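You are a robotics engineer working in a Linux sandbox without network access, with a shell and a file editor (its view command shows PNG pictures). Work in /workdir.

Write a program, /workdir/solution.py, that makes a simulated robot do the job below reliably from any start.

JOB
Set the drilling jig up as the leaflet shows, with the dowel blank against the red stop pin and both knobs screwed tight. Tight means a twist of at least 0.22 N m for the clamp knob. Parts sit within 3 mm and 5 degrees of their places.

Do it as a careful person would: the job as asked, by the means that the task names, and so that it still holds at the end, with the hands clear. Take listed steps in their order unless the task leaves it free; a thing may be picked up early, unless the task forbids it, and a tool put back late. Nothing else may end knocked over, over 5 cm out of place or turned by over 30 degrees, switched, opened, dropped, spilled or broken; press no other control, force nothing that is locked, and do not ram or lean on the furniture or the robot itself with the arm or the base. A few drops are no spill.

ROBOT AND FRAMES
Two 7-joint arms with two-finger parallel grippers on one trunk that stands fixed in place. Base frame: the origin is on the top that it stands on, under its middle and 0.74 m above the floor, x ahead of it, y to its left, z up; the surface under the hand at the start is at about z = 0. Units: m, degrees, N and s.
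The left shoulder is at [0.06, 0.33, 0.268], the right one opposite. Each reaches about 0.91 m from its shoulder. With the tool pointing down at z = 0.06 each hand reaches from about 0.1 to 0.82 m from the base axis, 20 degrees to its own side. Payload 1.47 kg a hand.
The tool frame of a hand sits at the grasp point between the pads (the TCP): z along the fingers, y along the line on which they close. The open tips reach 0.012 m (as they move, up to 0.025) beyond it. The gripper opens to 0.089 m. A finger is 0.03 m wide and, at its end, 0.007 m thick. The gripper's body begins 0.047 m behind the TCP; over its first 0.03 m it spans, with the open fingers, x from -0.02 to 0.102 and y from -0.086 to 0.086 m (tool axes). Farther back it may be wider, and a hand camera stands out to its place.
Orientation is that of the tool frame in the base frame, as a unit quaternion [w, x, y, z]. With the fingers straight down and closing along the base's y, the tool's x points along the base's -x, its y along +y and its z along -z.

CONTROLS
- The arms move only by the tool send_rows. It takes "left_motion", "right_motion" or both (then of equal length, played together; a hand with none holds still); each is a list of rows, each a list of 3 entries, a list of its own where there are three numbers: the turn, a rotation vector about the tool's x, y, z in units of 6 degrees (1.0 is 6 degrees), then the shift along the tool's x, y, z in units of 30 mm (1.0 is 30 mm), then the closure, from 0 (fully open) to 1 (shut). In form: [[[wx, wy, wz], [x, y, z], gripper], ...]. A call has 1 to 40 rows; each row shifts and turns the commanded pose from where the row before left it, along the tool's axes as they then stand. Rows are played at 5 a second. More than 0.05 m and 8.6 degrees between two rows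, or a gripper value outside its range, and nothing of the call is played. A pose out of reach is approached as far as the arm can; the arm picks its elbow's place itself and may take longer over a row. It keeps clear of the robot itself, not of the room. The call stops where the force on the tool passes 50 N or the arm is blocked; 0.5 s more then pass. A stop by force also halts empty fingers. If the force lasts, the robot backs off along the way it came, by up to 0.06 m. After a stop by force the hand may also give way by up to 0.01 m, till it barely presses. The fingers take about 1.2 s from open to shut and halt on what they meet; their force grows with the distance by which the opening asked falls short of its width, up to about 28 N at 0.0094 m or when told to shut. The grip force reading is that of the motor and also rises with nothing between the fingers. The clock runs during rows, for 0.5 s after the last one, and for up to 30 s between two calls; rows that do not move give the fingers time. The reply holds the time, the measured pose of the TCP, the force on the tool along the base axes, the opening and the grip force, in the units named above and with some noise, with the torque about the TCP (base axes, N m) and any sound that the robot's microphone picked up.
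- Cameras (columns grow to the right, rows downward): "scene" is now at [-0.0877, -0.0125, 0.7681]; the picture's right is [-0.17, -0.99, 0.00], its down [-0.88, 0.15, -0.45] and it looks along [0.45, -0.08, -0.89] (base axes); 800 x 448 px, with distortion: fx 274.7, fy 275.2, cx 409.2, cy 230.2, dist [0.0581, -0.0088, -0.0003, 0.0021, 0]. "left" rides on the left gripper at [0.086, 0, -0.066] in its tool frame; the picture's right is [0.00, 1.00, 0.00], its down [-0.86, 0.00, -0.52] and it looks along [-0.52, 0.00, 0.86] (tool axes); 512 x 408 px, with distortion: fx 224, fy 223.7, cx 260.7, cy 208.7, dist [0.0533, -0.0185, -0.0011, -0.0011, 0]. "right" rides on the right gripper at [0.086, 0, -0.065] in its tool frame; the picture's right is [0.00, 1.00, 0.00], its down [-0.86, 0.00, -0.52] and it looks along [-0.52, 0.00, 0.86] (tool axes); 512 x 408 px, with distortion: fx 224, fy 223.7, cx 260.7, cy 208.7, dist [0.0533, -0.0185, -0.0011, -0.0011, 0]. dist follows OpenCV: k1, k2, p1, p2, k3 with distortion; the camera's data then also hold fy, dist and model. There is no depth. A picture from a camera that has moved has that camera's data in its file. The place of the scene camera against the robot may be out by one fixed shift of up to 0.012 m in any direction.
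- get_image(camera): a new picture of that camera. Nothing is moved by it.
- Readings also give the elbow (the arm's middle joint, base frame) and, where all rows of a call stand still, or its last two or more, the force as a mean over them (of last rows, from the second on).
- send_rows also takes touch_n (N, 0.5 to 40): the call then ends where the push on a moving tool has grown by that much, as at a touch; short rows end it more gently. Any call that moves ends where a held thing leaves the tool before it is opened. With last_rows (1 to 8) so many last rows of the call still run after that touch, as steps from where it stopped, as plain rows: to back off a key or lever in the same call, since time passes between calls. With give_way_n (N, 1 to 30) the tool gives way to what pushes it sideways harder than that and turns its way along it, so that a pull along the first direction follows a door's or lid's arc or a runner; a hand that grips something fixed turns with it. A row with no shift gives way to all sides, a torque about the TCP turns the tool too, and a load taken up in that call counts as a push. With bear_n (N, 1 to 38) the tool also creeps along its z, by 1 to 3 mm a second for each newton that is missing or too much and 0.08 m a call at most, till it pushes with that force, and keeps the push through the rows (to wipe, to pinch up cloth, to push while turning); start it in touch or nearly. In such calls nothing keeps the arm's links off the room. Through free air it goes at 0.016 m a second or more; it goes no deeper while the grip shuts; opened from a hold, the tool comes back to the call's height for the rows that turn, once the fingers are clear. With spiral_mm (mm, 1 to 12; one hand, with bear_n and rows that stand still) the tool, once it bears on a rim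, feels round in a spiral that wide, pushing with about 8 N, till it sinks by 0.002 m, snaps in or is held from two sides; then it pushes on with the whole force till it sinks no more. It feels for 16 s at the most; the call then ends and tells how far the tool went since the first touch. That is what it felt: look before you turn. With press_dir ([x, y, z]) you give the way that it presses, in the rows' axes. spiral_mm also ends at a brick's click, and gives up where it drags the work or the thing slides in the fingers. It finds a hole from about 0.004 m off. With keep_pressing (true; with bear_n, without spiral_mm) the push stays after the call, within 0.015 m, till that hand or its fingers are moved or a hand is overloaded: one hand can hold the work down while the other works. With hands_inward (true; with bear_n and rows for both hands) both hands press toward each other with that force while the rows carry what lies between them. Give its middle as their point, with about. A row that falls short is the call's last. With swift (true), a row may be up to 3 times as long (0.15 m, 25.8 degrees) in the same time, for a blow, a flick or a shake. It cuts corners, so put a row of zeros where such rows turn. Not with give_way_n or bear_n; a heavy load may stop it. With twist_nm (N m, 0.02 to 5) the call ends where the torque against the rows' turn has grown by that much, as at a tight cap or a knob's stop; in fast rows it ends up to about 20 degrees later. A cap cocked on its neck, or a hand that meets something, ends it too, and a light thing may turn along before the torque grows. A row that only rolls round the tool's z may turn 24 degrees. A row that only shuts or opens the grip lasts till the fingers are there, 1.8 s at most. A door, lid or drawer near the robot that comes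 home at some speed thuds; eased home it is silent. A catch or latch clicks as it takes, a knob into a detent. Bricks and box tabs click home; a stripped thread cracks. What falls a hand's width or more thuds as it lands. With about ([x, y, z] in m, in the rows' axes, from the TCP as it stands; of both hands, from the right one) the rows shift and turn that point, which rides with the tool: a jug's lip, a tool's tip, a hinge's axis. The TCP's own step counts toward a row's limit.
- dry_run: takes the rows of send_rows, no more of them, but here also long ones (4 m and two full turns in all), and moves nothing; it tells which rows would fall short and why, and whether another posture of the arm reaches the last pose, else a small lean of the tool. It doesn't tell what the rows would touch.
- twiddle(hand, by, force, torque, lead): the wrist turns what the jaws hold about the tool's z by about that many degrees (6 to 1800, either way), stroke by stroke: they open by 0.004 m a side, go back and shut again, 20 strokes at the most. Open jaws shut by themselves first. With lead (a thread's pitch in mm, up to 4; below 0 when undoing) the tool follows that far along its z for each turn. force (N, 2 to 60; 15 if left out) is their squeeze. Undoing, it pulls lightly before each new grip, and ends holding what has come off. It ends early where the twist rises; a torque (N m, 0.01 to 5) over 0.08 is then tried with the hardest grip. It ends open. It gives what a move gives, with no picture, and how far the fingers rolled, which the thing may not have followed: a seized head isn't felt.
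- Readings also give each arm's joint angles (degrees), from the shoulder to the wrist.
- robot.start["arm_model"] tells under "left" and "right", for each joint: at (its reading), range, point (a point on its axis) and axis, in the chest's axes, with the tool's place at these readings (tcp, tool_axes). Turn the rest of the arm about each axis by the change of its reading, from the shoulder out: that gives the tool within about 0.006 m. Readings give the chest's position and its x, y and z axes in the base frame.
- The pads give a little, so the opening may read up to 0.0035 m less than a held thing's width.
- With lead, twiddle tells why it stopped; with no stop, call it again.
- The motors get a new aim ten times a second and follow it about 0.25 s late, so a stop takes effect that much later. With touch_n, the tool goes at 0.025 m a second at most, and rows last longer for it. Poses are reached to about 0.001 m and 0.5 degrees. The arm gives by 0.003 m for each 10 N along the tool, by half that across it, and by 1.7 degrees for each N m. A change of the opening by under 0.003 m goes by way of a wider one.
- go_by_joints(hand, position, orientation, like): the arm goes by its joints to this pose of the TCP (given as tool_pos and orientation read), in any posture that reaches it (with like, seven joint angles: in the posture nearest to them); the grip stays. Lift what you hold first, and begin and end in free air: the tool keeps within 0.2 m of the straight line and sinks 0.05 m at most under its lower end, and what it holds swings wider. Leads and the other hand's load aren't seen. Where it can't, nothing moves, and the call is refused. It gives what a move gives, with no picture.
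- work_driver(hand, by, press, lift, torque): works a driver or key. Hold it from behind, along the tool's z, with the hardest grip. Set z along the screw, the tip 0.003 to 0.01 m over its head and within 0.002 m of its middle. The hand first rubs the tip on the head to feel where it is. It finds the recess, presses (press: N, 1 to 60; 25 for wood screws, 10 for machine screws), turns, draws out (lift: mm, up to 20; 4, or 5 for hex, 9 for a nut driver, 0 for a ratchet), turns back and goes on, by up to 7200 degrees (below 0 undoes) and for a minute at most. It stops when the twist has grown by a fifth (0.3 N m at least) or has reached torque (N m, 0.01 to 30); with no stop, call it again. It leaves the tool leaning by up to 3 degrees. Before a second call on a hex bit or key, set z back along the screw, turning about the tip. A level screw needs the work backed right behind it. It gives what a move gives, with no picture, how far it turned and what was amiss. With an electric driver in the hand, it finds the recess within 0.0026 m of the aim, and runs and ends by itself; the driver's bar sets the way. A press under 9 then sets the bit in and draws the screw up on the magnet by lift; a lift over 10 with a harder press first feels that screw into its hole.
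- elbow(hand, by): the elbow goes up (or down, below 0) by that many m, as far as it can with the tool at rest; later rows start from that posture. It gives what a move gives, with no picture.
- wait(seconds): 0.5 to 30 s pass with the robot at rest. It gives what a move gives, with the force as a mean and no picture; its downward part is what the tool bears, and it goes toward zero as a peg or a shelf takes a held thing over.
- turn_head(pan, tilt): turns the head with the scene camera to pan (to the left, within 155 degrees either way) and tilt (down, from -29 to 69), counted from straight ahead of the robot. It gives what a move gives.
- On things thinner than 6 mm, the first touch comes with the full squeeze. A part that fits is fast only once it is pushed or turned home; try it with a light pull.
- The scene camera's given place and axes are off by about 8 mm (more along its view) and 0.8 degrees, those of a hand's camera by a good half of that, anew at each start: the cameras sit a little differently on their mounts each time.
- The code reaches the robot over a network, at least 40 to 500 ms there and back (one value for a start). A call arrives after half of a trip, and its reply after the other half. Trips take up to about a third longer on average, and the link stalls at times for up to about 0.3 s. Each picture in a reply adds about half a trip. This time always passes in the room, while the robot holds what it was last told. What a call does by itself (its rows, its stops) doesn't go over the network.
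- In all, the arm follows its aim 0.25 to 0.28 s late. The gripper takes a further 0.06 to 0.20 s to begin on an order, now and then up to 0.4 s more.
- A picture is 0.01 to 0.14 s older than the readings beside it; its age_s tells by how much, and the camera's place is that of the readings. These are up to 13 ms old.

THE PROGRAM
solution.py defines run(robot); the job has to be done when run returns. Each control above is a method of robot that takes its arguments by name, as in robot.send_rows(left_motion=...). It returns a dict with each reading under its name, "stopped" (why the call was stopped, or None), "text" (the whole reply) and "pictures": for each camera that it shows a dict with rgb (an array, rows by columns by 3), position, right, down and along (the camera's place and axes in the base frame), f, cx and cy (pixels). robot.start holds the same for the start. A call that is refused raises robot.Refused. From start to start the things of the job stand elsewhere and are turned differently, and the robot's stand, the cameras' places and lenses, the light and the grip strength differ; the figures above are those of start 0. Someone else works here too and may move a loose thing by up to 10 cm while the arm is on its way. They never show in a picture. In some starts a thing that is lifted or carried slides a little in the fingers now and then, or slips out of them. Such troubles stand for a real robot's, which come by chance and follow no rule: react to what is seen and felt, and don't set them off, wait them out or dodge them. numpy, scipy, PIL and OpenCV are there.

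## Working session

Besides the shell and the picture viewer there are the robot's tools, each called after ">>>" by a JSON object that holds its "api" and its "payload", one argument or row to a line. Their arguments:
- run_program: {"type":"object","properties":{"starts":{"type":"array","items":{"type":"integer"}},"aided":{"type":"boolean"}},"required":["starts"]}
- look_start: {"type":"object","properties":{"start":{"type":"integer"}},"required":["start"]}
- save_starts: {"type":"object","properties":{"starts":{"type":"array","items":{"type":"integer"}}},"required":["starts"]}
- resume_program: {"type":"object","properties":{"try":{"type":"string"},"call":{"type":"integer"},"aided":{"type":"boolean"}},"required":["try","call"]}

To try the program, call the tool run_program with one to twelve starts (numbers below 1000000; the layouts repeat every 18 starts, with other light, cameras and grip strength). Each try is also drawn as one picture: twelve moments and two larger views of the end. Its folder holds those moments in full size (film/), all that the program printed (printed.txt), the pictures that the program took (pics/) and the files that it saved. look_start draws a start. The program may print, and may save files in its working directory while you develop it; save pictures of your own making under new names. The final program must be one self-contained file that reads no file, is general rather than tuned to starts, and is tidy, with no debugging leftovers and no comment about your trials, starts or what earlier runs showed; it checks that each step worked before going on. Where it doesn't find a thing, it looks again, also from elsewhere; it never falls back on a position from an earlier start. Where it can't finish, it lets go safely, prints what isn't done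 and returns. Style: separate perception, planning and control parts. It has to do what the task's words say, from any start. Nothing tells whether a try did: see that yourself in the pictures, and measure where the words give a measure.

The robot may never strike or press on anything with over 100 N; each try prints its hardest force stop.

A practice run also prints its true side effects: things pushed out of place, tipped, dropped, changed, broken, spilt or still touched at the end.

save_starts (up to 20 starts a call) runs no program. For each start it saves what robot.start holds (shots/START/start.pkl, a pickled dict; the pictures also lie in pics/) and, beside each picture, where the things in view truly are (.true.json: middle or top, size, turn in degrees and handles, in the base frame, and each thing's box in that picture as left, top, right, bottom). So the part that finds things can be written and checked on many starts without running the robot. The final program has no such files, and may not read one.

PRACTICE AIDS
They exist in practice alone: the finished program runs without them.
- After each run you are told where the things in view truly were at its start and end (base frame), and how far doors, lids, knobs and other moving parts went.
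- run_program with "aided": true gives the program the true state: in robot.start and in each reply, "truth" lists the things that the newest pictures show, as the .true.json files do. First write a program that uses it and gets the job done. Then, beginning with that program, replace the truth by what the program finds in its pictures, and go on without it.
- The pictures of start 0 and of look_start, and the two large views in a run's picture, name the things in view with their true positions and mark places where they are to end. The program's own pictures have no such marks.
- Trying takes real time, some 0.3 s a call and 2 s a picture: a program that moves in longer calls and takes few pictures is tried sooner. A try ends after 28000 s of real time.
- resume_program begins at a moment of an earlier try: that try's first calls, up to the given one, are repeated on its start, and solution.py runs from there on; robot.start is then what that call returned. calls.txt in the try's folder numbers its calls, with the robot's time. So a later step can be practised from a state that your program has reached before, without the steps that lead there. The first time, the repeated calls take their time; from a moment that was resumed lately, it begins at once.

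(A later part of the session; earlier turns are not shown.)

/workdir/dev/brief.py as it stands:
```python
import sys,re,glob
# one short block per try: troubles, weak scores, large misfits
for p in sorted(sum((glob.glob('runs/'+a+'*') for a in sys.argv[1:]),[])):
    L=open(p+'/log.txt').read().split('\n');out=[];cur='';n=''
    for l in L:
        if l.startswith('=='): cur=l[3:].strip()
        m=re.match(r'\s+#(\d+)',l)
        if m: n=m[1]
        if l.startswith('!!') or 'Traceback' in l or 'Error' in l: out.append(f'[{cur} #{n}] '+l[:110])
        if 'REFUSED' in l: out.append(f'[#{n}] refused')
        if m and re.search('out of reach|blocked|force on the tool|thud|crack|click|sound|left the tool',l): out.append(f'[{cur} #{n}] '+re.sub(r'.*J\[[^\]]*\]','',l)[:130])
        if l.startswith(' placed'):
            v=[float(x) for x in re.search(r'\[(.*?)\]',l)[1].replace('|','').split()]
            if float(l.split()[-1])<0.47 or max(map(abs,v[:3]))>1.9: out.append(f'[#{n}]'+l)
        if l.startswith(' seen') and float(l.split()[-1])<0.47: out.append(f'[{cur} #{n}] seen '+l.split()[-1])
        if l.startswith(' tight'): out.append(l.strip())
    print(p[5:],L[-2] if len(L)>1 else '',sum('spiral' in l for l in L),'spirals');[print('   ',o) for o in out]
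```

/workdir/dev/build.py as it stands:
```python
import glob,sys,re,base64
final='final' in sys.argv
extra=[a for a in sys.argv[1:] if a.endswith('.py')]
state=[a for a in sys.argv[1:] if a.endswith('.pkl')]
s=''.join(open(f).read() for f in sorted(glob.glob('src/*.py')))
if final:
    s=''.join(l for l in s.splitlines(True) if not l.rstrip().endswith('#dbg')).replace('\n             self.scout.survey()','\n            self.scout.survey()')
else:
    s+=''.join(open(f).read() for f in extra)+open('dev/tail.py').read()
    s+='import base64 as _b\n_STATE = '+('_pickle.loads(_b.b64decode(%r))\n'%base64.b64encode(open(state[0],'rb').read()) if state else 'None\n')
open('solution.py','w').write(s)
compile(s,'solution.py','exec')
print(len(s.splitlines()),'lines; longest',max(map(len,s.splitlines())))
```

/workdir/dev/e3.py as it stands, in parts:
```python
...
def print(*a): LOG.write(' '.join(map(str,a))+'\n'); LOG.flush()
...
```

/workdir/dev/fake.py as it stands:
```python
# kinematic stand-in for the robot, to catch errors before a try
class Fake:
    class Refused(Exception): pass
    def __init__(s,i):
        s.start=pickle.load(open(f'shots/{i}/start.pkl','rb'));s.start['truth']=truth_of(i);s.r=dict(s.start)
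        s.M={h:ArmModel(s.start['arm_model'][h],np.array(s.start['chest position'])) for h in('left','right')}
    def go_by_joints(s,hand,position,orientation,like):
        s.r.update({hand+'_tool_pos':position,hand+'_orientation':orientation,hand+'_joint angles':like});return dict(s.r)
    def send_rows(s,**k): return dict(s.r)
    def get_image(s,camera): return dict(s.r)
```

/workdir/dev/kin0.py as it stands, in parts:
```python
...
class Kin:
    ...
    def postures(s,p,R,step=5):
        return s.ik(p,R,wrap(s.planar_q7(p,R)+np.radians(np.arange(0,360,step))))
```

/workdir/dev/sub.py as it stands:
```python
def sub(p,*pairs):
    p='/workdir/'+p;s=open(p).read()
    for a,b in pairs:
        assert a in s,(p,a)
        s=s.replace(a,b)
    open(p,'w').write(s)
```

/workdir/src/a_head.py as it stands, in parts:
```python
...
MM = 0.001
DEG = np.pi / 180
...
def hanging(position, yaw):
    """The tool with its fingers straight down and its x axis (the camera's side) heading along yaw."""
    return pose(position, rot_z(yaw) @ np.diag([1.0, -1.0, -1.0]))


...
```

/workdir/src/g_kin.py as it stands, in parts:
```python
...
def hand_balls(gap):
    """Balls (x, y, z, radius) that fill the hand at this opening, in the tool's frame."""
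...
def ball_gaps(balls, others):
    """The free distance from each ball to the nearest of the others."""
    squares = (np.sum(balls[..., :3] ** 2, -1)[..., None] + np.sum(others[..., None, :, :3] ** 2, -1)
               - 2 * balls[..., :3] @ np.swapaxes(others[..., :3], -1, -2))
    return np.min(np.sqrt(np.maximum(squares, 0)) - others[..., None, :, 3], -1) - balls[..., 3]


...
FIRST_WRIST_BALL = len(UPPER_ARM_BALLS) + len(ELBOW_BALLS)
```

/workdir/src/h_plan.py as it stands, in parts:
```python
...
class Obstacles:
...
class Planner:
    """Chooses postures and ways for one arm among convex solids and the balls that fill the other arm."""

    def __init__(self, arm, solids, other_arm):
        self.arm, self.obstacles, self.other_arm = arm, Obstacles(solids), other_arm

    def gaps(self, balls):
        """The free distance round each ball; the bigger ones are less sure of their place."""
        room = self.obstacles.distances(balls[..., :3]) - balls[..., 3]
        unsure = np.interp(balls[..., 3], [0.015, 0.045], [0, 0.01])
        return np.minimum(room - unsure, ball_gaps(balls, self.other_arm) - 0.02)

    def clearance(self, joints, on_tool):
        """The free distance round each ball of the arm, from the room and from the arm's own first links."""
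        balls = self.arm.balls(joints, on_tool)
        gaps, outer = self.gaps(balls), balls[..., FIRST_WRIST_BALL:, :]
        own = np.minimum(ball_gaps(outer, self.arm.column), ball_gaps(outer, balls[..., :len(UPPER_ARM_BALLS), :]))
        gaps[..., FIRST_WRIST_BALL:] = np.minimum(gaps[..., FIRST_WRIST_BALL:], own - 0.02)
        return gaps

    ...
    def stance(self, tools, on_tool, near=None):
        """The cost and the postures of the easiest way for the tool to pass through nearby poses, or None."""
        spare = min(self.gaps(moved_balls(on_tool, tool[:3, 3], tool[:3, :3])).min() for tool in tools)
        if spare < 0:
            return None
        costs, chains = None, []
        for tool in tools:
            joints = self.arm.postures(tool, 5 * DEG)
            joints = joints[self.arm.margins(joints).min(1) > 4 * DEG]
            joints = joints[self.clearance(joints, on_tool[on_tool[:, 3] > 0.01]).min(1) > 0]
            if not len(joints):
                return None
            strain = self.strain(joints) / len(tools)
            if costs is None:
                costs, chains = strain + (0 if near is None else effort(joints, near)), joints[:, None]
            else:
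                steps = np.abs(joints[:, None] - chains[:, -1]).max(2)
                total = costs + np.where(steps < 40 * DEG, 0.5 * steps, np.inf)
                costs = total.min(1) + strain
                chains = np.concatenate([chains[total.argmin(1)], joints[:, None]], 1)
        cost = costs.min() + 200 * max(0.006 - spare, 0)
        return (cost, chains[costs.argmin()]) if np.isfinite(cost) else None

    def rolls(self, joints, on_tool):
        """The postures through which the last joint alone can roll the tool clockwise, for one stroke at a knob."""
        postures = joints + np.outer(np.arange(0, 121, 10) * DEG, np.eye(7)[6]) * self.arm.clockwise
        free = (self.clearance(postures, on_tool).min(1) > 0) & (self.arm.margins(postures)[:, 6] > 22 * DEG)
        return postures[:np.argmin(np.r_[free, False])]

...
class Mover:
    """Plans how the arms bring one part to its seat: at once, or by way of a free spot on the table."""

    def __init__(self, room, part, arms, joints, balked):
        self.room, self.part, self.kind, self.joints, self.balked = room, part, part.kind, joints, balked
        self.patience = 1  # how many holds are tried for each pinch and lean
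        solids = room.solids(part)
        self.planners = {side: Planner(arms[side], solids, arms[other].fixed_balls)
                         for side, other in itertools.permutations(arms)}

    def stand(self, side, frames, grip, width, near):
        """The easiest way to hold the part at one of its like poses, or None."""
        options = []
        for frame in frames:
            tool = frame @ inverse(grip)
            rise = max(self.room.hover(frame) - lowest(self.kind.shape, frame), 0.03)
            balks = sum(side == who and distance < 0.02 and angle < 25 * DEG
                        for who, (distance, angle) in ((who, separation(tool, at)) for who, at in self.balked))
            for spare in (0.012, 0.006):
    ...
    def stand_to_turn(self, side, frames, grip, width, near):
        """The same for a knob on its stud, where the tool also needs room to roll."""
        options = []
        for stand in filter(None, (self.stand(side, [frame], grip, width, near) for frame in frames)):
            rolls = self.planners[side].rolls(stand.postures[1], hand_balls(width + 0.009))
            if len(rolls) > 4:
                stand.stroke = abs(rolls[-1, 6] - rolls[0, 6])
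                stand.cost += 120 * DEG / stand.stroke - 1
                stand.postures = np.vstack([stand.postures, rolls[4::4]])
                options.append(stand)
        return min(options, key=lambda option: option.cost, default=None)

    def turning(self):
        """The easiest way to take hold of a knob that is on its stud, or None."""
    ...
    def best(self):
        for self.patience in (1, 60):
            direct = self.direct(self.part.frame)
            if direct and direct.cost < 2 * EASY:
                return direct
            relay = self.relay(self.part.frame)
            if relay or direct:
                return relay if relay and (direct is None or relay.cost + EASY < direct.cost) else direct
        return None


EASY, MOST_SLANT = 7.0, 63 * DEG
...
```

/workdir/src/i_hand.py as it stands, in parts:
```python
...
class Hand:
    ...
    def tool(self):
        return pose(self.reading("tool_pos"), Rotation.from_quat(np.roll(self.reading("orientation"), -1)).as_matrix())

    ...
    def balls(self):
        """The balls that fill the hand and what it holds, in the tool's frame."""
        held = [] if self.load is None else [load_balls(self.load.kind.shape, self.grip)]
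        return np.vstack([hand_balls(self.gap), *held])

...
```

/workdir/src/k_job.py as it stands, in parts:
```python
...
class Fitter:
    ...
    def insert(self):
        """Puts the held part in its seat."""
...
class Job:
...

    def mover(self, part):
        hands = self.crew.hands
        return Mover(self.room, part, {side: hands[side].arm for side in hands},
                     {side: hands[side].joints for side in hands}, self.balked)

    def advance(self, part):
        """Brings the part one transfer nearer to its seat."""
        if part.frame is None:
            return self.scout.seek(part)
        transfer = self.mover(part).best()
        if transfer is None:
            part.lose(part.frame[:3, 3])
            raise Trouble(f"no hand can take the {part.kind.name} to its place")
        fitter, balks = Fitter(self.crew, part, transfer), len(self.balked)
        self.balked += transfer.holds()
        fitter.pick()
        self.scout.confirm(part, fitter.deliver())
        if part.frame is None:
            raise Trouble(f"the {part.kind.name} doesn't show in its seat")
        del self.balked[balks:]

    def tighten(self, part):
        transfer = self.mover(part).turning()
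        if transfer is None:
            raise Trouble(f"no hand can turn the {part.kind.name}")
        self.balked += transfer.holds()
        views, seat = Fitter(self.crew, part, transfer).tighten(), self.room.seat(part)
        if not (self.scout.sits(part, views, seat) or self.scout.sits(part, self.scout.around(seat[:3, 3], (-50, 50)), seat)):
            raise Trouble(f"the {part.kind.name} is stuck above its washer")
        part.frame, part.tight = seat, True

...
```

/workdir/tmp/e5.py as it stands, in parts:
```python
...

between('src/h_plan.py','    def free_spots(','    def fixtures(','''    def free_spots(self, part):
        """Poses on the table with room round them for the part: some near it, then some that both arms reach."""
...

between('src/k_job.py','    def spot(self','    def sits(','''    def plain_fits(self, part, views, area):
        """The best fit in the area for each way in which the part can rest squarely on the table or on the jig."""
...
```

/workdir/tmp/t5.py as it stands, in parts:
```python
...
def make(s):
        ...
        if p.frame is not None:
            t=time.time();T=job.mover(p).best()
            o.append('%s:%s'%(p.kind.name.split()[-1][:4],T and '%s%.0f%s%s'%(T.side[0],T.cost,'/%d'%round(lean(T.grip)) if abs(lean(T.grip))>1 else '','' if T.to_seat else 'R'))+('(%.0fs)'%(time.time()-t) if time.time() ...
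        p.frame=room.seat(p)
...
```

```bash
cd /workdir && cat > tmp/k13b.py <<'E'
exec(open('tmp/t5.py').read().split("if __name__")[0])
job=make(13);room=job.room;H=job.crew.hands
print(np.round(H['right'].arm.limits/DEG))
def at(side,dist,turn,near):
    p=np.r_[np.array([0.06,-0.33])+dist*np.array([np.cos(21*DEG),np.sin(21*DEG)]),0.112]
    T=hanging(p,(21-turn)*DEG);J=H[side].arm.postures(T,2*DEG)
    near=np.array(near)*DEG
    return J[np.argmin(np.abs(J-near)[:,:6].sum(1))] if len(J) else None
R=H['right'].arm
other=R.balls(np.array([-25,-38,0,114,0,104,0])*DEG,hand_balls(0.089))
hb=hand_balls(0.043)
for side,near,pts in (('left',[79,36,0,84,0,59,0],[(0.15,0),(0.15,90),(0.15,150),(0.15,155),(0.15,-95),(0.15,-100),(0.14,0),(0.14,70),(0.14,75),(0.14,-80),(0.14,-85),(0.13,0),(0.13,10),(0.13,15),(0.13,-30),(0.13,-55),(0.13,-60)]),
   ('right',[21,-58,0,171,0,68,0],[(0.15,90),(0.15,-150),(0.15,-155),(0.14,0),(0.14,70),(0.14,75),(0.14,-80),(0.14,-85),(0.13,0),(0.13,30),(0.13,60),(0.13,65),(0.13,-65),(0.13,-70)])):
    for d,t in pts:
        j=at(side,d,t,near)
        if j is None: print(side,d,t,None);continue
        b=H[side].arm.balls(j,hb);o=b[FIRST_WRIST_BALL:]
        up=other[:6] if side=='left' else b[:6]
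        g=ball_gaps(o,R.column);g2=ball_gaps(o,up)
        print(side,d,t,np.round(j/DEG),'column %.0f (ball %d) upper %.0f (ball %d)'%(g.min()/MM,g.argmin()-4,g2.min()/MM,g2.argmin()-4))
print(np.round(hb/MM)[[12,13,14,15,16,17,18,19,20,21]+list(range(44,52))])
E
python3 tmp/k13b.py
```

```text
[[-175.  175.]
 [-116.  118.]
 [-175.  175.]
 [  -3.  181.]
 [-175.  175.]
 [ -95.  178.]
 [-175.  175.]]
left 0.15 0 [77. 36. -0. 86. -0. 58. 98.] column 32 (ball 46) upper 10 (ball 46)
left 0.15 90 [77. 36. -0. 86.  0. 58.  8.] column 25 (ball 16) upper 6 (ball 20)
left 0.15 150 [ 77.  36.  -0.  86.   0.  58. -52.] column 13 (ball 47) upper 6 (ball 20)
left 0.15 155 [ 77.  36.   0.  86.  -0.  58. -57.] column 6 (ball 47) upper 7 (ball 20)
left 0.15 -95 [  77.   36.   -0.   86.    0.   58. -167.] column 26 (ball 38) upper 7 (ball 42)
left 0.15 -100 [  77.   36.   -0.   86.    0.   58. -162.] column 27 (ball 38) upper 7 (ball 42)
left 0.14 0 [78. 36.  0. 86. -0. 58. 99.] column 22 (ball 45) upper 4 (ball 42)
left 0.14 70 [78. 36. -0. 86.  0. 58. 29.] column 21 (ball 16) upper 2 (ball 20)
left 0.14 75 [78. 36. -0. 86.  0. 58. 24.] column 19 (ball 16) upper 1 (ball 20)
left 0.14 -80 [ 85.  37. -10.  85.   7.  59. 175.] column 17 (ball 38) upper -4 (ball 43)
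left 0.14 -85 [  74.   36.    5.   85.   -3.   58. -174.] column 16 (ball 38) upper -3 (ball 42)
left 0.13 0 [ 79.  37.  -0.  85.  -0.  58. 100.] column 13 (ball 45) upper -5 (ball 42)
left 0.13 10 [79. 37. -0. 85. -0. 58. 90.] column 14 (ball 45) upper -6 (ball 46)
left 0.13 15 [79. 37. -0. 85.  0. 58. 85.] column 15 (ball 46) upper -8 (ball 46)
left 0.13 -30 [ 79.  37.  -0.  85.   0.  58. 130.] column 22 (ball 46) upper -11 (ball 42)
left 0.13 -55 [ 79.  37.   0.  85.  -0.  58. 155.] column 23 (ball 38) upper -16 (ball 43)
left 0.13 -60 [ 79.  37.  -0.  85.   0.  58. 160.] column 18 (ball 38) upper -16 (ball 43)
right 0.15 90 [-14. -93.  45. 181.  45.  92.  54.] column 25 (ball 16) upper -3 (ball -4)
right 0.15 -150 [-14. -93.  45. 181.  45.  92. 174.] column 13 (ball 47) upper -3 (ball -4)
right 0.15 -155 [-14. -93.  45. 181.  45.  92. 169.] column 6 (ball 47) upper -3 (ball -4)
right 0.14 0 [ -22. -107.   51.  181.   50.  106.  -44.] column 22 (ball 45) upper -9 (ball -4)
right 0.14 70 [ -22. -107.   51.  181.   50.  106.   26.] column 21 (ball 16) upper -9 (ball -4)
right 0.14 75 [ -22. -107.   51.  181.   50.  106.   31.] column 19 (ball 16) upper -9 (ball -4)
right 0.14 -80 [ -22. -107.   51.  181.   50.  106. -124.] column 17 (ball 38) upper -9 (ball -4)
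right 0.14 -85 [ -22. -107.   51.  181.   50.  106. -129.] column 16 (ball 38) upper -9 (ball -4)
right 0.13 0 [   7.  -28.    9.  164. -174.  -44.  170.] column 13 (ball 45) upper 23 (ball 46)
right 0.13 30 [   7.  -28.    9.  164. -174.  -44. -160.] column 22 (ball 45) upper 23 (ball 46)
right 0.13 60 [   7.  -28.    9.  164. -174.  -44. -130.] column 18 (ball 16) upper 29 (ball 20)
right 0.13 65 [   7.  -28.    9.  164. -174.  -44. -125.] column 15 (ball 16) upper 28 (ball 20)
right 0.13 -65 [   7.  -28.    9.  164. -174.  -44.  105.] column 15 (ball 38) upper 25 (ball 43)
right 0.13 -70 [   7.  -28.    9.  164. -174.  -44.  100.] column 11 (ball 38) upper 26 (ball 43)
[[   8.   28.    9.    7.]
 [   8.   28.   -1.    7.]
 [   8.   28.  -11.    7.]
 [   0.   27.  -25.   14.]
 [   0.   59.  -55.   13.]
 [   0.   44.  -40.   11.]
 [   0.   33.  -68.   21.]
 [   0.   25.  -95.   30.]
 [   0.   16. -130.   38.]
 [   0.   42. -172.   14.]
 [   0.    0.  -68.   21.]
 [ -47.    0.  -92.   18.]
 [ -47.    0. -114.   18.]
 [  92.    0.  -80.   21.]
 [  60.    0. -105.   12.]
 [   0.    0. -180.   41.]
 [   0.    0. -220.   43.]
 [   0.    0. -255.   45.]]
```

```bash
cd /workdir && python3 dev/brief.py 016 | grep -A12 "start229" | cut -c1-220 | head -30; grep -n "^==\|^ go\|REFUSED\|!!" runs/016_start229/log.txt | sed -n '/washer/,$p' | head -50 | cut -c1-170
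```

```text
016_start229 real s 1396 cpu 275 6 spirals
    [#109] refused
    [#111] refused
    [94 tail cradle #117]  n25 {touch_n: 4} row 11: the held thing left the tool
    [94 tail cradle #117] !! the tail cradle slipped out of the right hand
    [#127] placed tail cradle [-0.4 1.1 -1.1 | 0.0 -0.9 -0.3] 0.05
    [#180] refused
    [#182] refused
    [#207] refused
    [#209] refused
    [#210] refused
    [#211] refused
    [#212] refused
489:== 307 washer
496: go right [48.7 -583.3 108.0 | -0.0 30.0 180.0] [-72. -25.   1. 164. -34.  56. -48.] route 1
506: go right [184.6 -283.3 152.0 | -0.1 30.0 -180.0] [  9. -38.   2. 162.   6.  86.   8.] route 1
523:== 327 washer
526: go right [364.0 -657.1 103.8 | -60.0 -0.0 -180.0] [-47.   6.   0. 132.  -0.  42.  13.] route 1
536: go right [288.1 -283.5 147.8 | -0.1 0.0 180.0] [ 12. -46.   0. 168.   0.  58.  12.] route 1
553:== 347 clamp knob
568:!! no hand can take the clamp knob to its place
569:== 347 clamp knob
571: go right [219.2 -601.6 200.0 | -111.7 0.0 180.0] [-60. -29.   0. 149.   0.  60.  52.] route 1
576: go right [199.4 -612.3 200.0 | -11.7 0.0 180.0] [-64. -29.  -0. 149.  -0.  60. -52.] route 1
581:== 355 clamp knob
596:!! no hand can take the clamp knob to its place
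597:== 355 clamp knob
598: go right [219.4 -601.6 200.0 | -111.6 -0.0 -180.0] [-60. -29.   0. 149.   0.  60.  52.] route 1
602: go right [199.5 -612.4 200.0 | -11.6 0.0 180.0] [-64. -29.  -0. 149.   0.  60. -52.] route 1
607:== 361 clamp knob
622:!! no hand can take the clamp knob to its place
623:== 361 clamp knob
624: go right [219.3 -601.8 200.0 | -111.7 -0.0 -180.0] [-60. -29.   0. 149.   0.  60.  52.] route 1
628: go right [199.4 -612.5 200.0 | -11.7 0.0 180.0] [-64. -29.  -0. 149.  -0.  60. -52.] route 1
633:== 367 clamp knob
648:!! no hand can take the clamp knob to its place
649:== 367 clamp knob
650: go right [219.2 -601.8 200.0 | -111.7 0.0 -180.0] [-60. -29.  -0. 149.  -0.  60.  52.] route 1
654: go right [199.3 -612.5 200.0 | -11.7 0.0 180.0] [-64. -29.  -0. 149.   0.  60. -52.] route 1
659:== 373 clamp knob
674:!! no hand can take the clamp knob to its place
675:== 373 clamp knob
676: go right [219.4 -601.8 200.0 | -111.6 0.0 -180.0] [-60. -29.  -0. 149.   0.  60.  52.] route 1
680: go right [199.6 -612.5 200.0 | -11.6 0.0 180.0] [-64. -29.  -0. 149.  -0.  60. -52.] route 1
685:== 379 clamp knob
700:!! no hand can take the clamp knob to its place
701:== 379 clamp knob
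702: go right [219.4 -601.6 200.0 | -111.6 -0.0 -180.0] [-60. -29.  -0. 149.   0.  60.  52.] route 1
706: go right [199.5 -612.3 200.0 | -11.6 -0.0 180.0] [-64. -29.  -0. 149.   0.  60. -52.] route 1
711: go right [145.5 -565.0 440.0 | -70.0 0.0 180.0] [-70. -38.  -0. 115.   0. 104.   0.] route 1
```

```bash
cd /workdir && cat dev/sub.py && python3 - <<'E'
import sys;sys.path.insert(0,'dev')
from sub import sub
sub('src/h_plan.py',
('''    """Chooses postures and ways for one arm among convex solids and the balls that fill the other arm."""

    def __init__(self, arm, solids, other_arm):
        self.arm, self.obstacles, self.other_arm = arm, Obstacles(solids), other_arm
''','''    """Chooses postures and ways for one arm among convex solids and the balls that fill the other arm.

    berth is the distance to keep between the robot's own parts.
    """

    def __init__(self, arm, solids, other_arm, berth=0.02):
        self.arm, self.obstacles, self.other_arm, self.berth = arm, Obstacles(solids), other_arm, berth
'''),
('''    def gaps(self, balls):
''','''    def gaps(self, balls, berth):
'''),
("ball_gaps(balls, self.other_arm) - 0.02)","ball_gaps(balls, self.other_arm) - berth)"),
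('''    def clearance(self, joints, on_tool):
''','''    def clearance(self, joints, on_tool, closer=0.0):
'''),
('''        balls = self.arm.balls(joints, on_tool)
        gaps, outer = self.gaps(balls), balls[..., FIRST_WRIST_BALL:, :]
''','''        balls, berth = self.arm.balls(joints, on_tool), self.berth - closer
        gaps, outer = self.gaps(balls, berth), balls[..., FIRST_WRIST_BALL:, :]
'''),
("own - 0.02)","own - berth)"),
("tool[:3, 3], tool[:3, :3])).min() for tool in tools)","tool[:3, 3], tool[:3, :3]), self.berth).min() for tool in tools)"),
("free = (self.clearance(postures, on_tool).min(1) > 0) &","free = (self.clearance(postures, on_tool, 5 * MM).min(1) > 0) &"),
('''    """Plans how the arms bring one part to its seat: at once, or by way of a free spot on the table."""

    def __init__(self, room, part, arms, joints, balked):
        self.room, self.part, self.kind, self.joints, self.balked = room, part, part.kind, joints, balked
        self.patience = 1  # how many holds are tried for each pinch and lean
        solids = room.solids(part)
        self.planners = {side: Planner(arms[side], solids, arms[other].fixed_balls)
''','''    """Plans how the arms bring one part to its seat: at once, or by way of a free spot on the table.

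    A thorough one tries many more holds, and lets the robot's parts come closer to each other.
    """

    def __init__(self, room, part, arms, joints, balked, thorough):
        self.room, self.part, self.kind, self.joints, self.balked = room, part, part.kind, joints, balked
        self.patience, berth = (60, 0.013) if thorough else (1, 0.02)
        self.planners = {side: Planner(arms[side], room.solids(part), arms[other].fixed_balls, berth)
'''),
("if len(rolls) > 4:","if len(rolls) > 3:"),
("rolls[4::4]])","rolls[3::3]])"),
('''        for self.patience in (1, 60):
            direct = self.direct(self.part.frame)
            if direct and direct.cost < 2 * EASY:
                return direct
            relay = self.relay(self.part.frame)
            if relay or direct:
                return relay if relay and (direct is None or relay.cost + EASY < direct.cost) else direct
        return None
''','''        direct = self.direct(self.part.frame)
        if direct and direct.cost < 2 * EASY:
            return direct
        relay = self.relay(self.part.frame)
        return relay if relay and (direct is None or relay.cost + EASY < direct.cost) else direct
'''))
sub('src/k_job.py',
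('''    def mover(self, part):
        hands = self.crew.hands
        return Mover(self.room, part, {side: hands[side].arm for side in hands},
                     {side: hands[side].joints for side in hands}, self.balked)
''','''    def plan(self, part, task):
        """The transfer that a mover finds for this task, or None."""
        arms = {side: hand.arm for side, hand in self.crew.hands.items()}
        joints = {side: hand.joints for side, hand in self.crew.hands.items()}
        movers = (Mover(self.room, part, arms, joints, self.balked, thorough) for thorough in (False, True))
        return next(filter(None, map(task, movers)), None)
'''),
("self.mover(part).best()","self.plan(part, Mover.best)"),
("self.mover(part).turning()","self.plan(part, Mover.turning)"))
sub('tmp/t5.py',("job.mover(p).best()","job.plan(p,Mover.best)"),("'' if T.to_seat else 'R'))","('s%.0f'%(T.goal.stroke/DEG) if T.goal.stroke else '') if T.to_seat else 'R'))"))
E
python3 tmp/t5.py 13 4 & python3 tmp/t5.py 6 8 10; wait
```

```text
def sub(p,*pairs):
    p='/workdir/'+p;s=open(p).read()
    for a,b in pairs:
        assert a in s,(p,a)
        s=s.replace(a,b)
    open(p,'w').write(s)
6 [335.0 -30.0  -484 back:r3 crad:r6/15 pin:r3 blan:l1 brid:r2 bush:l2(9s) bush:l2 wash:r3 wash:l4(7s) knob:r2s120(7s) knob:r6/-15R(12s)
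13 [235.0 -330.0 -778 back:l2 crad:r5 pin:r5 blan:r5 brid:l3 bush:r5/30(17s) bush:l7/30(9s) wash:r6/30(18s) wash:r5 knob:r11s30 knob:r5/15R(6s)
8 [335.0 -130.0 -576 back:l2 crad:r6/30 pin:r2 blan:l1 brid:l5 bush:l2 bush:r5/15 wash:l5 wash:l3 knob:r5/15R(6s) knob:r2s120
4 [335.0 -30.0  -478 back:l3 crad:l2 pin:l2(6s) blan:l1 brid:r3 bush:r5/15 bush:l2 wash:l3 wash:l6/15(6s) knob:r7/15R(8s) knob:r3s120(7s)
10 [335.0 -30.0  -478 back:l2 crad:l2 pin:r3 blan:l1 brid:r3 bush:l2(7s) bush:l3 wash:l4 wash:l3 knob:r7/15R knob:r3s120
```

```bash
cd /workdir && grep -c "^== .* clamp knob" runs/016_start22[0246]/log.txt; python3 dev/build.py runs/016_start229/state_347.pkl; cat dev/show.py; cat dev/brief.py
```

```text
runs/016_start220/log.txt:6
runs/016_start222/log.txt:5
runs/016_start224/log.txt:5
runs/016_start226/log.txt:5
2255 lines; longest 11457
import sys,re
# compact log: only notes and the calls that stopped
for p in sys.argv[1:]:
    print('#####',p)
    for l in open(p+'/log.txt'):
        if re.match(r'\s+(sighting|option|handeye|joint|wall|base|leaflets|go |found)',l): continue
        m=re.match(r'\s+#(\d+) (\w+) (\w).*J\[[^\]]*\]( OFF\[[^\]]*\])?( n\d+)?(.*)',l)
        if m:
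            rest=re.sub(r'\{[^}]*\}','',m[6]).strip()
            if rest and 'TOUCH' not in rest: print('  #'+m[1],m[2],m[3],rest[:170])
        elif 'get_i' not in l: print(l.rstrip()[:170])
import sys,re,glob
# one short block per try: troubles, weak scores, large misfits
for p in sorted(sum((glob.glob('runs/'+a+'*') for a in sys.argv[1:]),[])):
    L=open(p+'/log.txt').read().split('\n');out=[];cur='';n=''
    for l in L:
        if l.startswith('=='): cur=l[3:].strip()
        m=re.match(r'\s+#(\d+)',l)
        if m: n=m[1]
        if l.startswith('!!') or 'Traceback' in l or 'Error' in l: out.append(f'[{cur} #{n}] '+l[:110])
        if 'REFUSED' in l: out.append(f'[#{n}] refused')
        if m and re.search('out of reach|blocked|force on the tool|thud|crack|click|sound|left the tool',l): out.append(f'[{cur} #{n}] '+re.sub(r'.*J\[[^\]]*\]','',l)[:130])
        if l.startswith(' placed'):
            v=[float(x) for x in re.search(r'\[(.*?)\]',l)[1].replace('|','').split()]
            if float(l.split()[-1])<0.47 or max(map(abs,v[:3]))>1.9: out.append(f'[#{n}]'+l)
        if l.startswith(' seen') and float(l.split()[-1])<0.47: out.append(f'[{cur} #{n}] seen '+l.split()[-1])
        if l.startswith(' tight'): out.append(l.strip())
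    print(p[5:],L[-2] if len(L)>1 else '',sum('spiral' in l for l in L),'spirals');[print('   ',o) for o in out]
```

>>> {"api": "resume_program", "payload": {
  "try": "016_start229",
  "call": 347
}}

```text
start 229: the program ran to its end; ended at 1783 s after 558 calls; force stops 0; side effects: none; picture: runs/018_start229/film.png
truly, at the start (base frame, m): grooved backer middle [0.436, -0.032, 0.015], turned -81.0 degrees; tail cradle middle [0.272, -0.69, 0.015], turned 170.0 degrees; stop pin middle [0.356, -0.564, 0.033], turned -104.0 degrees; dowel blank middle [0.356, -0.341, 0.028], turned -89.0 degrees; guide bridge middle [0.146, -0.052, 0.011], turned 102.0 degrees; drill bushing middle [0.108, -0.476, 0.016], turned 162.0 degrees; thick washer middle [0.046, -0.584, 0.004], turned -168.0 degrees; drill bushing middle [0.106, -0.229, 0.016], turned -18.0 degrees; thick washer middle [0.365, -0.657, 0.004], turned 82.0 degrees; clamp knob middle [0.214, -0.616, 0.009], turned -128.0 degrees; clamp knob middle [0.382, -0.723, 0.009], turned 151.0 degrees; thumb nut middle [0.34, 0.072, 0.009], turned -90.0 degrees; small gear middle [0.27, 0.096, 0.02], turned -70.0 degrees; thumb nut middle [0.2, 0.072, 0.009], turned -90.0 degrees; small gear middle [0.34, 0.143, 0.02], turned -50.0 degrees; small gear middle [0.27, 0.168, 0.02], turned -90.0 degrees
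truly, at the end (base frame, m): grooved backer middle [0.235, -0.284, 0.025], turned -90.0 degrees; tail cradle middle [0.199, -0.458, 0.033], turned 160.0 degrees; stop pin middle [0.235, -0.207, 0.039], turned 84.0 degrees; dowel blank middle [0.235, -0.341, 0.044], turned 91.0 degrees; guide bridge middle [0.236, -0.284, 0.072], turned 90.0 degrees; drill bushing middle [0.236, -0.304, 0.078], turned 148.0 degrees; thick washer middle [0.182, -0.284, 0.087], turned -169.0 degrees; drill bushing middle [0.236, -0.265, 0.078], turned -3.0 degrees; thick washer middle [0.289, -0.283, 0.087], turned 142.0 degrees; clamp knob middle [0.182, -0.284, 0.1], turned 179.0 degrees; clamp knob middle [0.288, -0.284, 0.1], turned 180.0 degrees; drilling jig leaflet middle [0.509, -0.338, 0.133], turned -89.0 degrees; rope twister leaflet middle [0.517, 0.328, 0.133], turned -90.0 degrees; small gear middle [0.27, 0.168, 0.02], turned -90.0 degrees; single dowel rest middle [0.356, -0.341, 0.009], turned -89.0 degrees; axle cap middle [0.375, 0.264, 0.008], turned -90.0 degrees
The jig is set up, and both knobs are tight.
```

```bash
cd /workdir && python3 dev/show.py runs/016_start229 | sed -n '/== 94/,/dowel blank/p' | cut -c1-200; python3 dev/show.py runs/018_start229 | cut -c1-200 | head -60; grep "^ go" runs/018_start229/log.txt | cut -c1-150
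```

```text
== 94 tail cradle
 seen [272.1 -689.6 0.0 | -10.6 -0.0 0.0] [0.4 0.1 -0.0 | -0.3 -0.0 0.0] 0.62
  #109 go_by_joints REFUSED it found no way there; nothing moved [-81. -21.  35. 143. -97. -19.  -5.]
  #111 go_by_joints REFUSED it found no way there; nothing moved [ -90.  -26.   42.  146. -124.  -37.    7.]
   in hand [-0.6 -0.0 0.0 | -0.0 0.0 0.0] 0.02 [0.4 0.3 -5.4 | -0.0 0.1 -0.0] 0.50 [2.3 0.2 -4.8 | 0.0 -7.6 -0.0] 0.39
   at [  0.2   0.  106.2] entry 7.8
  #117 send_ R row 11: the held thing left the tool
!! the tail cradle slipped out of the right hand
== 118 tail cradle
 placed tail cradle [-0.4 1.1 -1.1 | 0.0 -0.9 -0.3] 0.05
 spot tail cradle [213.4 -456.1 24.9 | 37.3 -0.0 90.0] 0.35 8
 spot tail cradle [229.2 -461.8 17.8 | -53.2 0.0 0.0] 0.34 12 [221.0 -450.6 32.7 | -53.6 90.0 0.0] 0.60 65 [229.3 -462.4 46.6 | -53.7 0.0 180.0] 0.49 34
== 127 tail cradle
 seen [220.9 -450.4 32.6 | -53.7 90.0 0.0] [0.0 0.1 -0.2 | -0.0 -0.0 0.1] 0.7
   in hand [-0.4 0.1 -0.3 | 0.0 0.2 -0.0] 0.77 [-0.4 0.2 0.8 | -0.0 -1.2 -0.0] 0.76 [-0.3 0.3 0.9 | -0.0 -2.0 -0.0] 0.75
   at [-0.8  0.4 78.4] entry 5.0
   at [ 0.7 -0.1  1.1] entry 5.0
   at [ 0.7 -0.1  1.1] entry 5.0
== 148 tail cradle
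 seen [240.6 -535.1 -0.0 | -150.0 0.0 0.0] [-0.9 -0.5 -0.0 | 0.1 0.0 0.0] 0.68
   in hand [-0.2 0.1 -0.3 | 0.0 -0.0 0.0] 0.54 [-0.2 -1.1 0.5 | 0.0 -0.0 -2.3] 0.58 [-0.2 0.1 -0.3 | 0.0 -0.0 0.0] 0.54
   at [  0.1   0.4 112.7] entry 7.8
   at [ 0.8 -0.9 -0.1] entry 7.8
   at [ 0.8 -0.9 -0.1] entry 7.8
 placed tail cradle [0.7 0.2 0.2 | -0.2 0.1 0.9] 0.64
== 170 stop pin
 seen [355.6 -564.1 4.0 | -15.0 -0.0 -0.0] [-0.2 0.5 -0.0 | -0.0 -0.0 -0.0] 0.69
  #180 go_by_joints REFUSED it found no way there; nothing moved [ -42.  -40.   30.  150. -112.  -29.   -7.]
  #182 go_by_joints REFUSED it found no way there; nothing moved [ -42.  -40.   30.  150. -112.  -29.   -7.]
   in hand [0.5 0.1 -0.4 | 0.0 0.1 -0.0] 0.42 [-5.5 0.1 0.7 | 0.0 7.9 -0.0] 0.38 [-2.9 0.1 -0.2 | 0.0 4.2 -0.0] 0.40
   at [  0.8  -0.5 111.7] entry 16.4
   at [0.5 0.1 0.2] entry 16.4
   at [0.5 0.1 0.2] entry 16.4
 placed stop pin [0.2 0.5 -0.8 | 0.0 0.2 -0.0] 0.6
== 194 dowel blank
##### runs/018_start229
== 348 clamp knob
 spot clamp knob [213.8 -615.5 0.0 | 53.1 0.0 0.0] 0.74 163 [214.4 -614.5 17.6 | -128.8 0.0 180.0] 0.57 55
== 358 clamp knob
 seen [213.8 -615.8 0.0 | -8.4 0.0 -0.0] [-0.0 -0.3 -0.0 | -1.6 0.0 -0.0] 0.81
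  #369 go_by_joints REFUSED it found no way there; nothing moved [ 42. -37. -24. 161. 116. -34. -95.]
   in hand [-0.1 0.2 -0.7 | -0.0 -0.1 0.1] 0.77 [-5.7 -3.2 -5.5 | -0.1 3.5 -2.0] 0.75 [-6.5 -3.5 -5.1 | -0.2 6.8 -4.0] 0.64
   at [-0.3  0.6 24.1] entry 2.2
   at [-0.8 -0.3 -0.4] entry 2.2
   at [-0.8 -0.3 -0.4] entry 2.2
 placed clamp knob [-0.5 -0.4 0.5 | 14.8 -0.1 0.2] 0.7
== 384 clamp knob
  #403 send_ L left hand out of reach, approached as far as the arm can: row 4 (row 4: the arm would meet the robot's body; short by 0.0 m and 3.0 degrees)
  #432 send_ L left hand out of reach, approached as far as the arm can: row 4 (row 4: the arm would meet the robot's body; short by 0.0 m and 3.0 degrees)
  #442 send_ L left hand out of reach, approached as far as the arm can: row 4 (row 4: the arm would meet the robot's body; short by 0.0 m and 3.0 degrees)
  #447 send_ L left hand out of reach, approached as far as the arm can: row 4 (row 4: the arm would meet the robot's body; short by 0.0 m and 3.0 degrees)
  #457 send_ L left hand out of reach, approached as far as the arm can: row 4 (row 4: the arm would meet the robot's body; short by 0.0 m and 4.0 degrees)
  #462 send_ L left hand out of reach, approached as far as the arm can: row 4 (row 4: the arm would meet the robot's body; short by 0.0 m and 4.0 degrees)
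  #477 send_ L left hand out of reach, approached as far as the arm can: row 4 (row 4: the arm would meet the robot's body; short by 0.0 m and 3.0 degrees)
  #492 send_ L left hand out of reach, approached as far as the arm can: row 4 (row 4: the arm would meet the robot's body; short by 0.0 m and 4.0 degrees)
  #502 send_ L left hand out of reach, approached as far as the arm can: row 4 (row 4: the arm would meet the robot's body; short by 0.0 m and 3.0 degrees)
  #507 send_ L left hand out of reach, approached as far as the arm can: row 4 (row 4: the arm would meet the robot's body; short by 0.0 m and 3.0 degrees)
  #527 send_ L left hand out of reach, approached as far as the arm can: row 4 (row 4: the arm would meet the robot's body; short by 0.0 m and 3.0 degrees)
  #571 send_ L left hand out of reach, approached as far as the arm can: row 4 (row 4: the arm would meet the robot's body; short by 0.0 m and 4.0 degrees)
  #594 send_ L left hand out of reach, approached as far as the arm can: row 4 (row 4: the arm would meet the robot's body; short by 0.0 m and 3.0 degrees)
  #652 send_ L left hand out of reach, approached as far as the arm can: row 4 (row 4: the arm would meet the robot's body; short by 0.0 m and 3.0 degrees)
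  #657 send_ L left hand out of reach, approached as far as the arm can: row 4 (row 4: the arm would meet the robot's body; short by 0.0 m and 3.0 degrees)
  #667 send_ L left hand out of reach, approached as far as the arm can: row 4 (row 4: the arm would meet the robot's body; short by 0.0 m and 3.0 degrees)
  #717 send_ L left hand out of reach, approached as far as the arm can: row 4 (row 4: the arm would meet the robot's body; short by 0.0 m and 4.0 degrees)
  #757 send_ L left hand out of reach, approached as far as the arm can: row 4 (row 4: the arm would meet the robot's body; short by 0.0 m and 3.0 degrees)
  #762 send_ L row 3: the torque grew by the amount asked
  #771 send_ L row 3: the torque grew by the amount asked
 tight after 5.93 turns
 placed clamp knob [-0.1 -0.3 0.0 | 29.6 0.2 0.2] 0.66
== 775 clamp knob
 seen [381.7 -723.0 0.0 | 30.1 -0.0 -0.0] [0.2 0.3 -0.0 | 0.7 -0.0 -0.0] 0.75
   in hand [-0.4 -0.1 -0.0 | -0.0 -0.2 0.1] 0.62 [-4.4 -2.2 -1.9 | -0.0 2.7 -1.6] 0.66 [-1.4 -0.6 -0.7 | -0.0 -1.6 0.9] 0.61
   at [ 0.   0.5 78.1] entry 5.0
   at [-0.1  0.  -0.2] entry 5.0
   at [-0.1  0.  -0.2] entry 5.0
== 797 clamp knob
 seen [260.1 -555.3 -0.0 | 31.0 -0.0 0.0] [0.4 0.5 -0.0 | 1.1 -0.0 0.0] 0.82
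   in hand [-0.3 0.2 0.2 | -0.0 0.1 -0.0] 0.54 [-8.4 0.2 -5.9 | -0.0 4.2 0.0] 0.53 [-5.2 0.2 -4.3 | -0.0 0.4 -0.0] 0.52
   at [-0.3  0.3 23.8] entry 2.2
   at [-0.2  0.1  0.4] entry 2.2
  #813 send_ R the right tool went since the first touch: [-0.0001, 0.0006, -0.0002] row 5: it sank and bears again, or is held from two sides
   at [0.6 0.4 0.3] entry 2.2
   at [0.6 0.4 0.3] entry 2.2
 placed clamp knob [-0.6 -0.6 0.1 | -14.0 -0.3 -0.1] 0.69
== 823 clamp knob
  #894 send_ R row 16: the torque grew by the amount asked
  #898 send_ R row 23: the torque grew by the amount asked
 tight after 5.66 turns
 placed clamp knob [-0.4 -0.2 0.2 | 30.0 -0.2 -0.0] 0.68
real s 640 cpu 39
 go right [221.5 -602.8 200.0 | -121.7 0.0 -180.0] [-59. -29.  -0. 149.  -0.  60.  62.] route 1
 go right [206.8 -602.3 200.0 | -61.7 0.0 180.0] [-62. -30.  -0. 150.  -0.  61.   0.] route 1
 go right [199.1 -614.9 200.0 | -1.7 0.0 -180.0] [-64. -29.  -0. 149.   0.  60. -62.] route 1
 go right [213.8 -615.5 105.8 | 23.1 0.0 -180.0] [-62. -16.   0. 156.   0.  40. -85.] route 1
 go right [182.3 -283.3 149.8 | -15.1 -0.0 180.0] [ 77. -44. -32. 162. 155. -59. -99.] route 1
 go right [309.0 -308.3 440.0 | 5.0 0.0 -180.0] [ 25. -39. -10. 115.  -7. 104.  10.] route 1
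 go left [182.3 -283.3 149.8 | -15.1 0.0 180.0] [79. 34.  0. 82. -0. 63. 64.] route 2
 go left [294.9 244.4 440.0 | -20.0 -0.0 180.0] [ 20. -38.  -0. 115.  -0. 104.  -0.] route 2
 go right [378.6 -728.5 106.2 | 59.4 15.0 180.0] [-41.  15.  -6. 122. -20.  41. -91.] route 1
 go right [257.0 -561.2 106.2 | 59.9 15.0 180.0] [-45. -23.   3. 163. -22.  39. -85.] route 1
 go right [260.0 -556.0 105.8 | 29.9 0.0 180.0] [-48. -21.  -0. 160.  -0.  41. -78.] route 1
 go right [288.1 -283.5 149.8 | 89.9 0.0 180.0] [ 12. -46.   0. 168.   0.  59. -78.] route 1
 go right [288.1 -283.5 149.8 | -15.1 0.0 180.0] [ 12. -46.  -0. 168.  -0.  59.  27.] route 1
 go right [309.0 -308.3 440.0 | 5.0 0.0 180.0] [  5. -38.  -0. 115.  -0. 104.   0.] route 1
```

View /workdir/runs/018_start229/film.png

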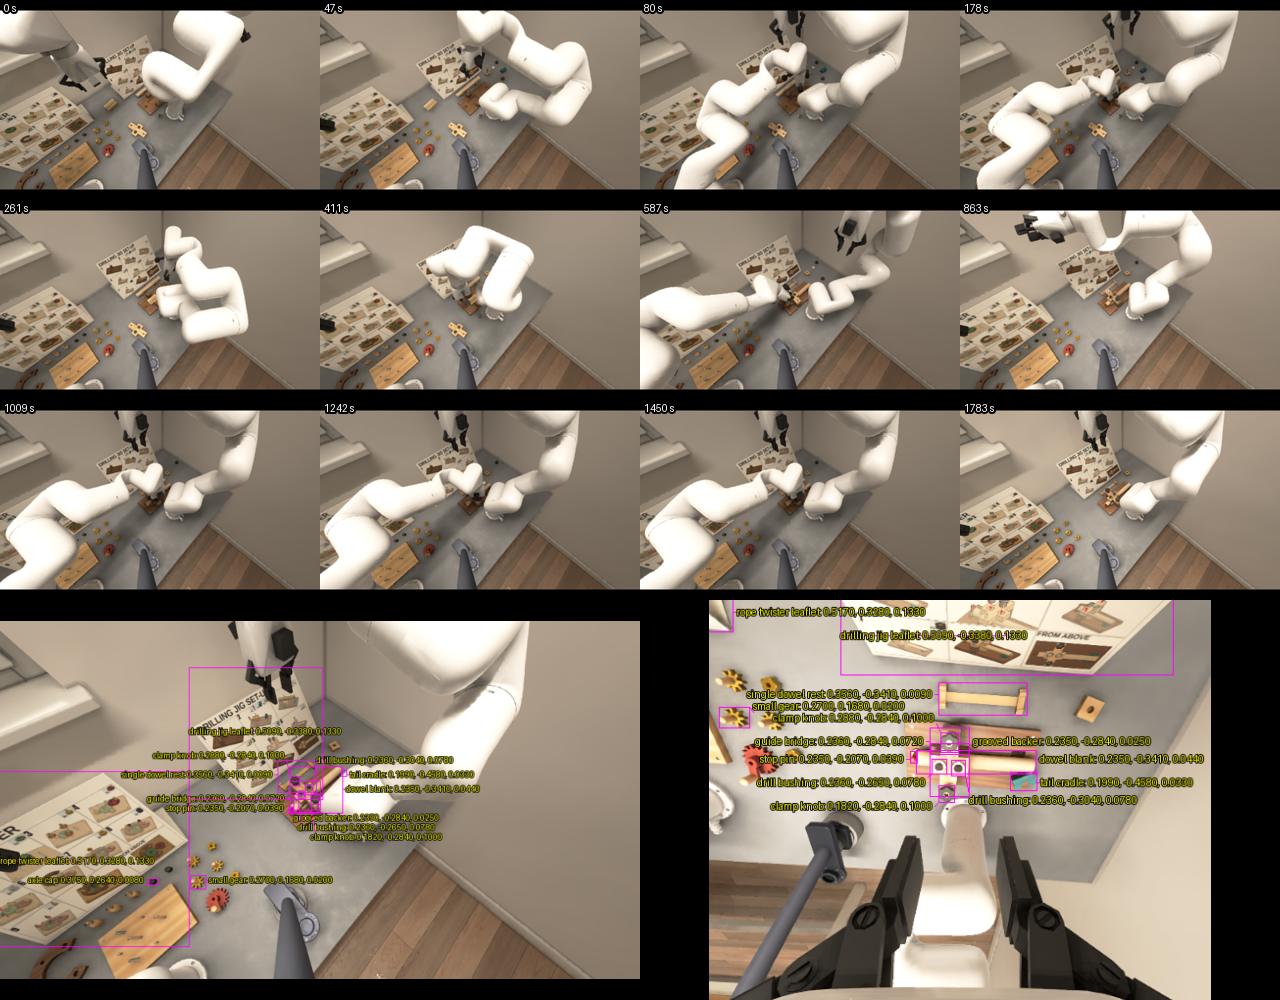

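```bash
cd /workdir && python3 - <<'E'
import cv2,glob,numpy as np
im=cv2.imread('runs/016_start229/film.png');print(im.shape)
P=sorted(glob.glob('runs/016_start229/pics/*right.png'));print([p[-13:-10] for p in P])
cv2.imwrite('tmp/v.png',im[600:,640:])
E
ls runs/018_start229 | head -20; grep -n "cradle" runs/016_start229/calls.txt | head -3; sed -n '117,119p' runs/016_start229/calls.txt | cut -c1-200; sed -n '117,119p' runs/018_start229/calls.txt | cut -c1-200
```

```text
(1000, 1280, 3)
['000', '001', '012', '016', '020', '023', '027', '032', '036', '041', '128', '141', '151', '155', '161', '173', '188', '196', '201', '203', '208', '222', '227', '230', '237', '258', '266', '268', '333', '341', '348', '350', '356', '364', '369', '372', '377', '385', '390', '393', '398', '401', '405', '408', '411', '414', '418', '421', '424', '427', '431', '434']
calls.pkl
calls.txt
film
film.png
log.txt
pics
printed.txt
solution.py
state_348.pkl
state_358.pkl
state_384.pkl
state_775.pkl
state_797.pkl
state_823.pkl
117 248.5 s send_rows
118 250.5 s go_by_joints
119 252.4 s go_by_joints
117 249.5 s send_rows
118 251.5 s go_by_joints
119 253.3 s go_by_joints
```

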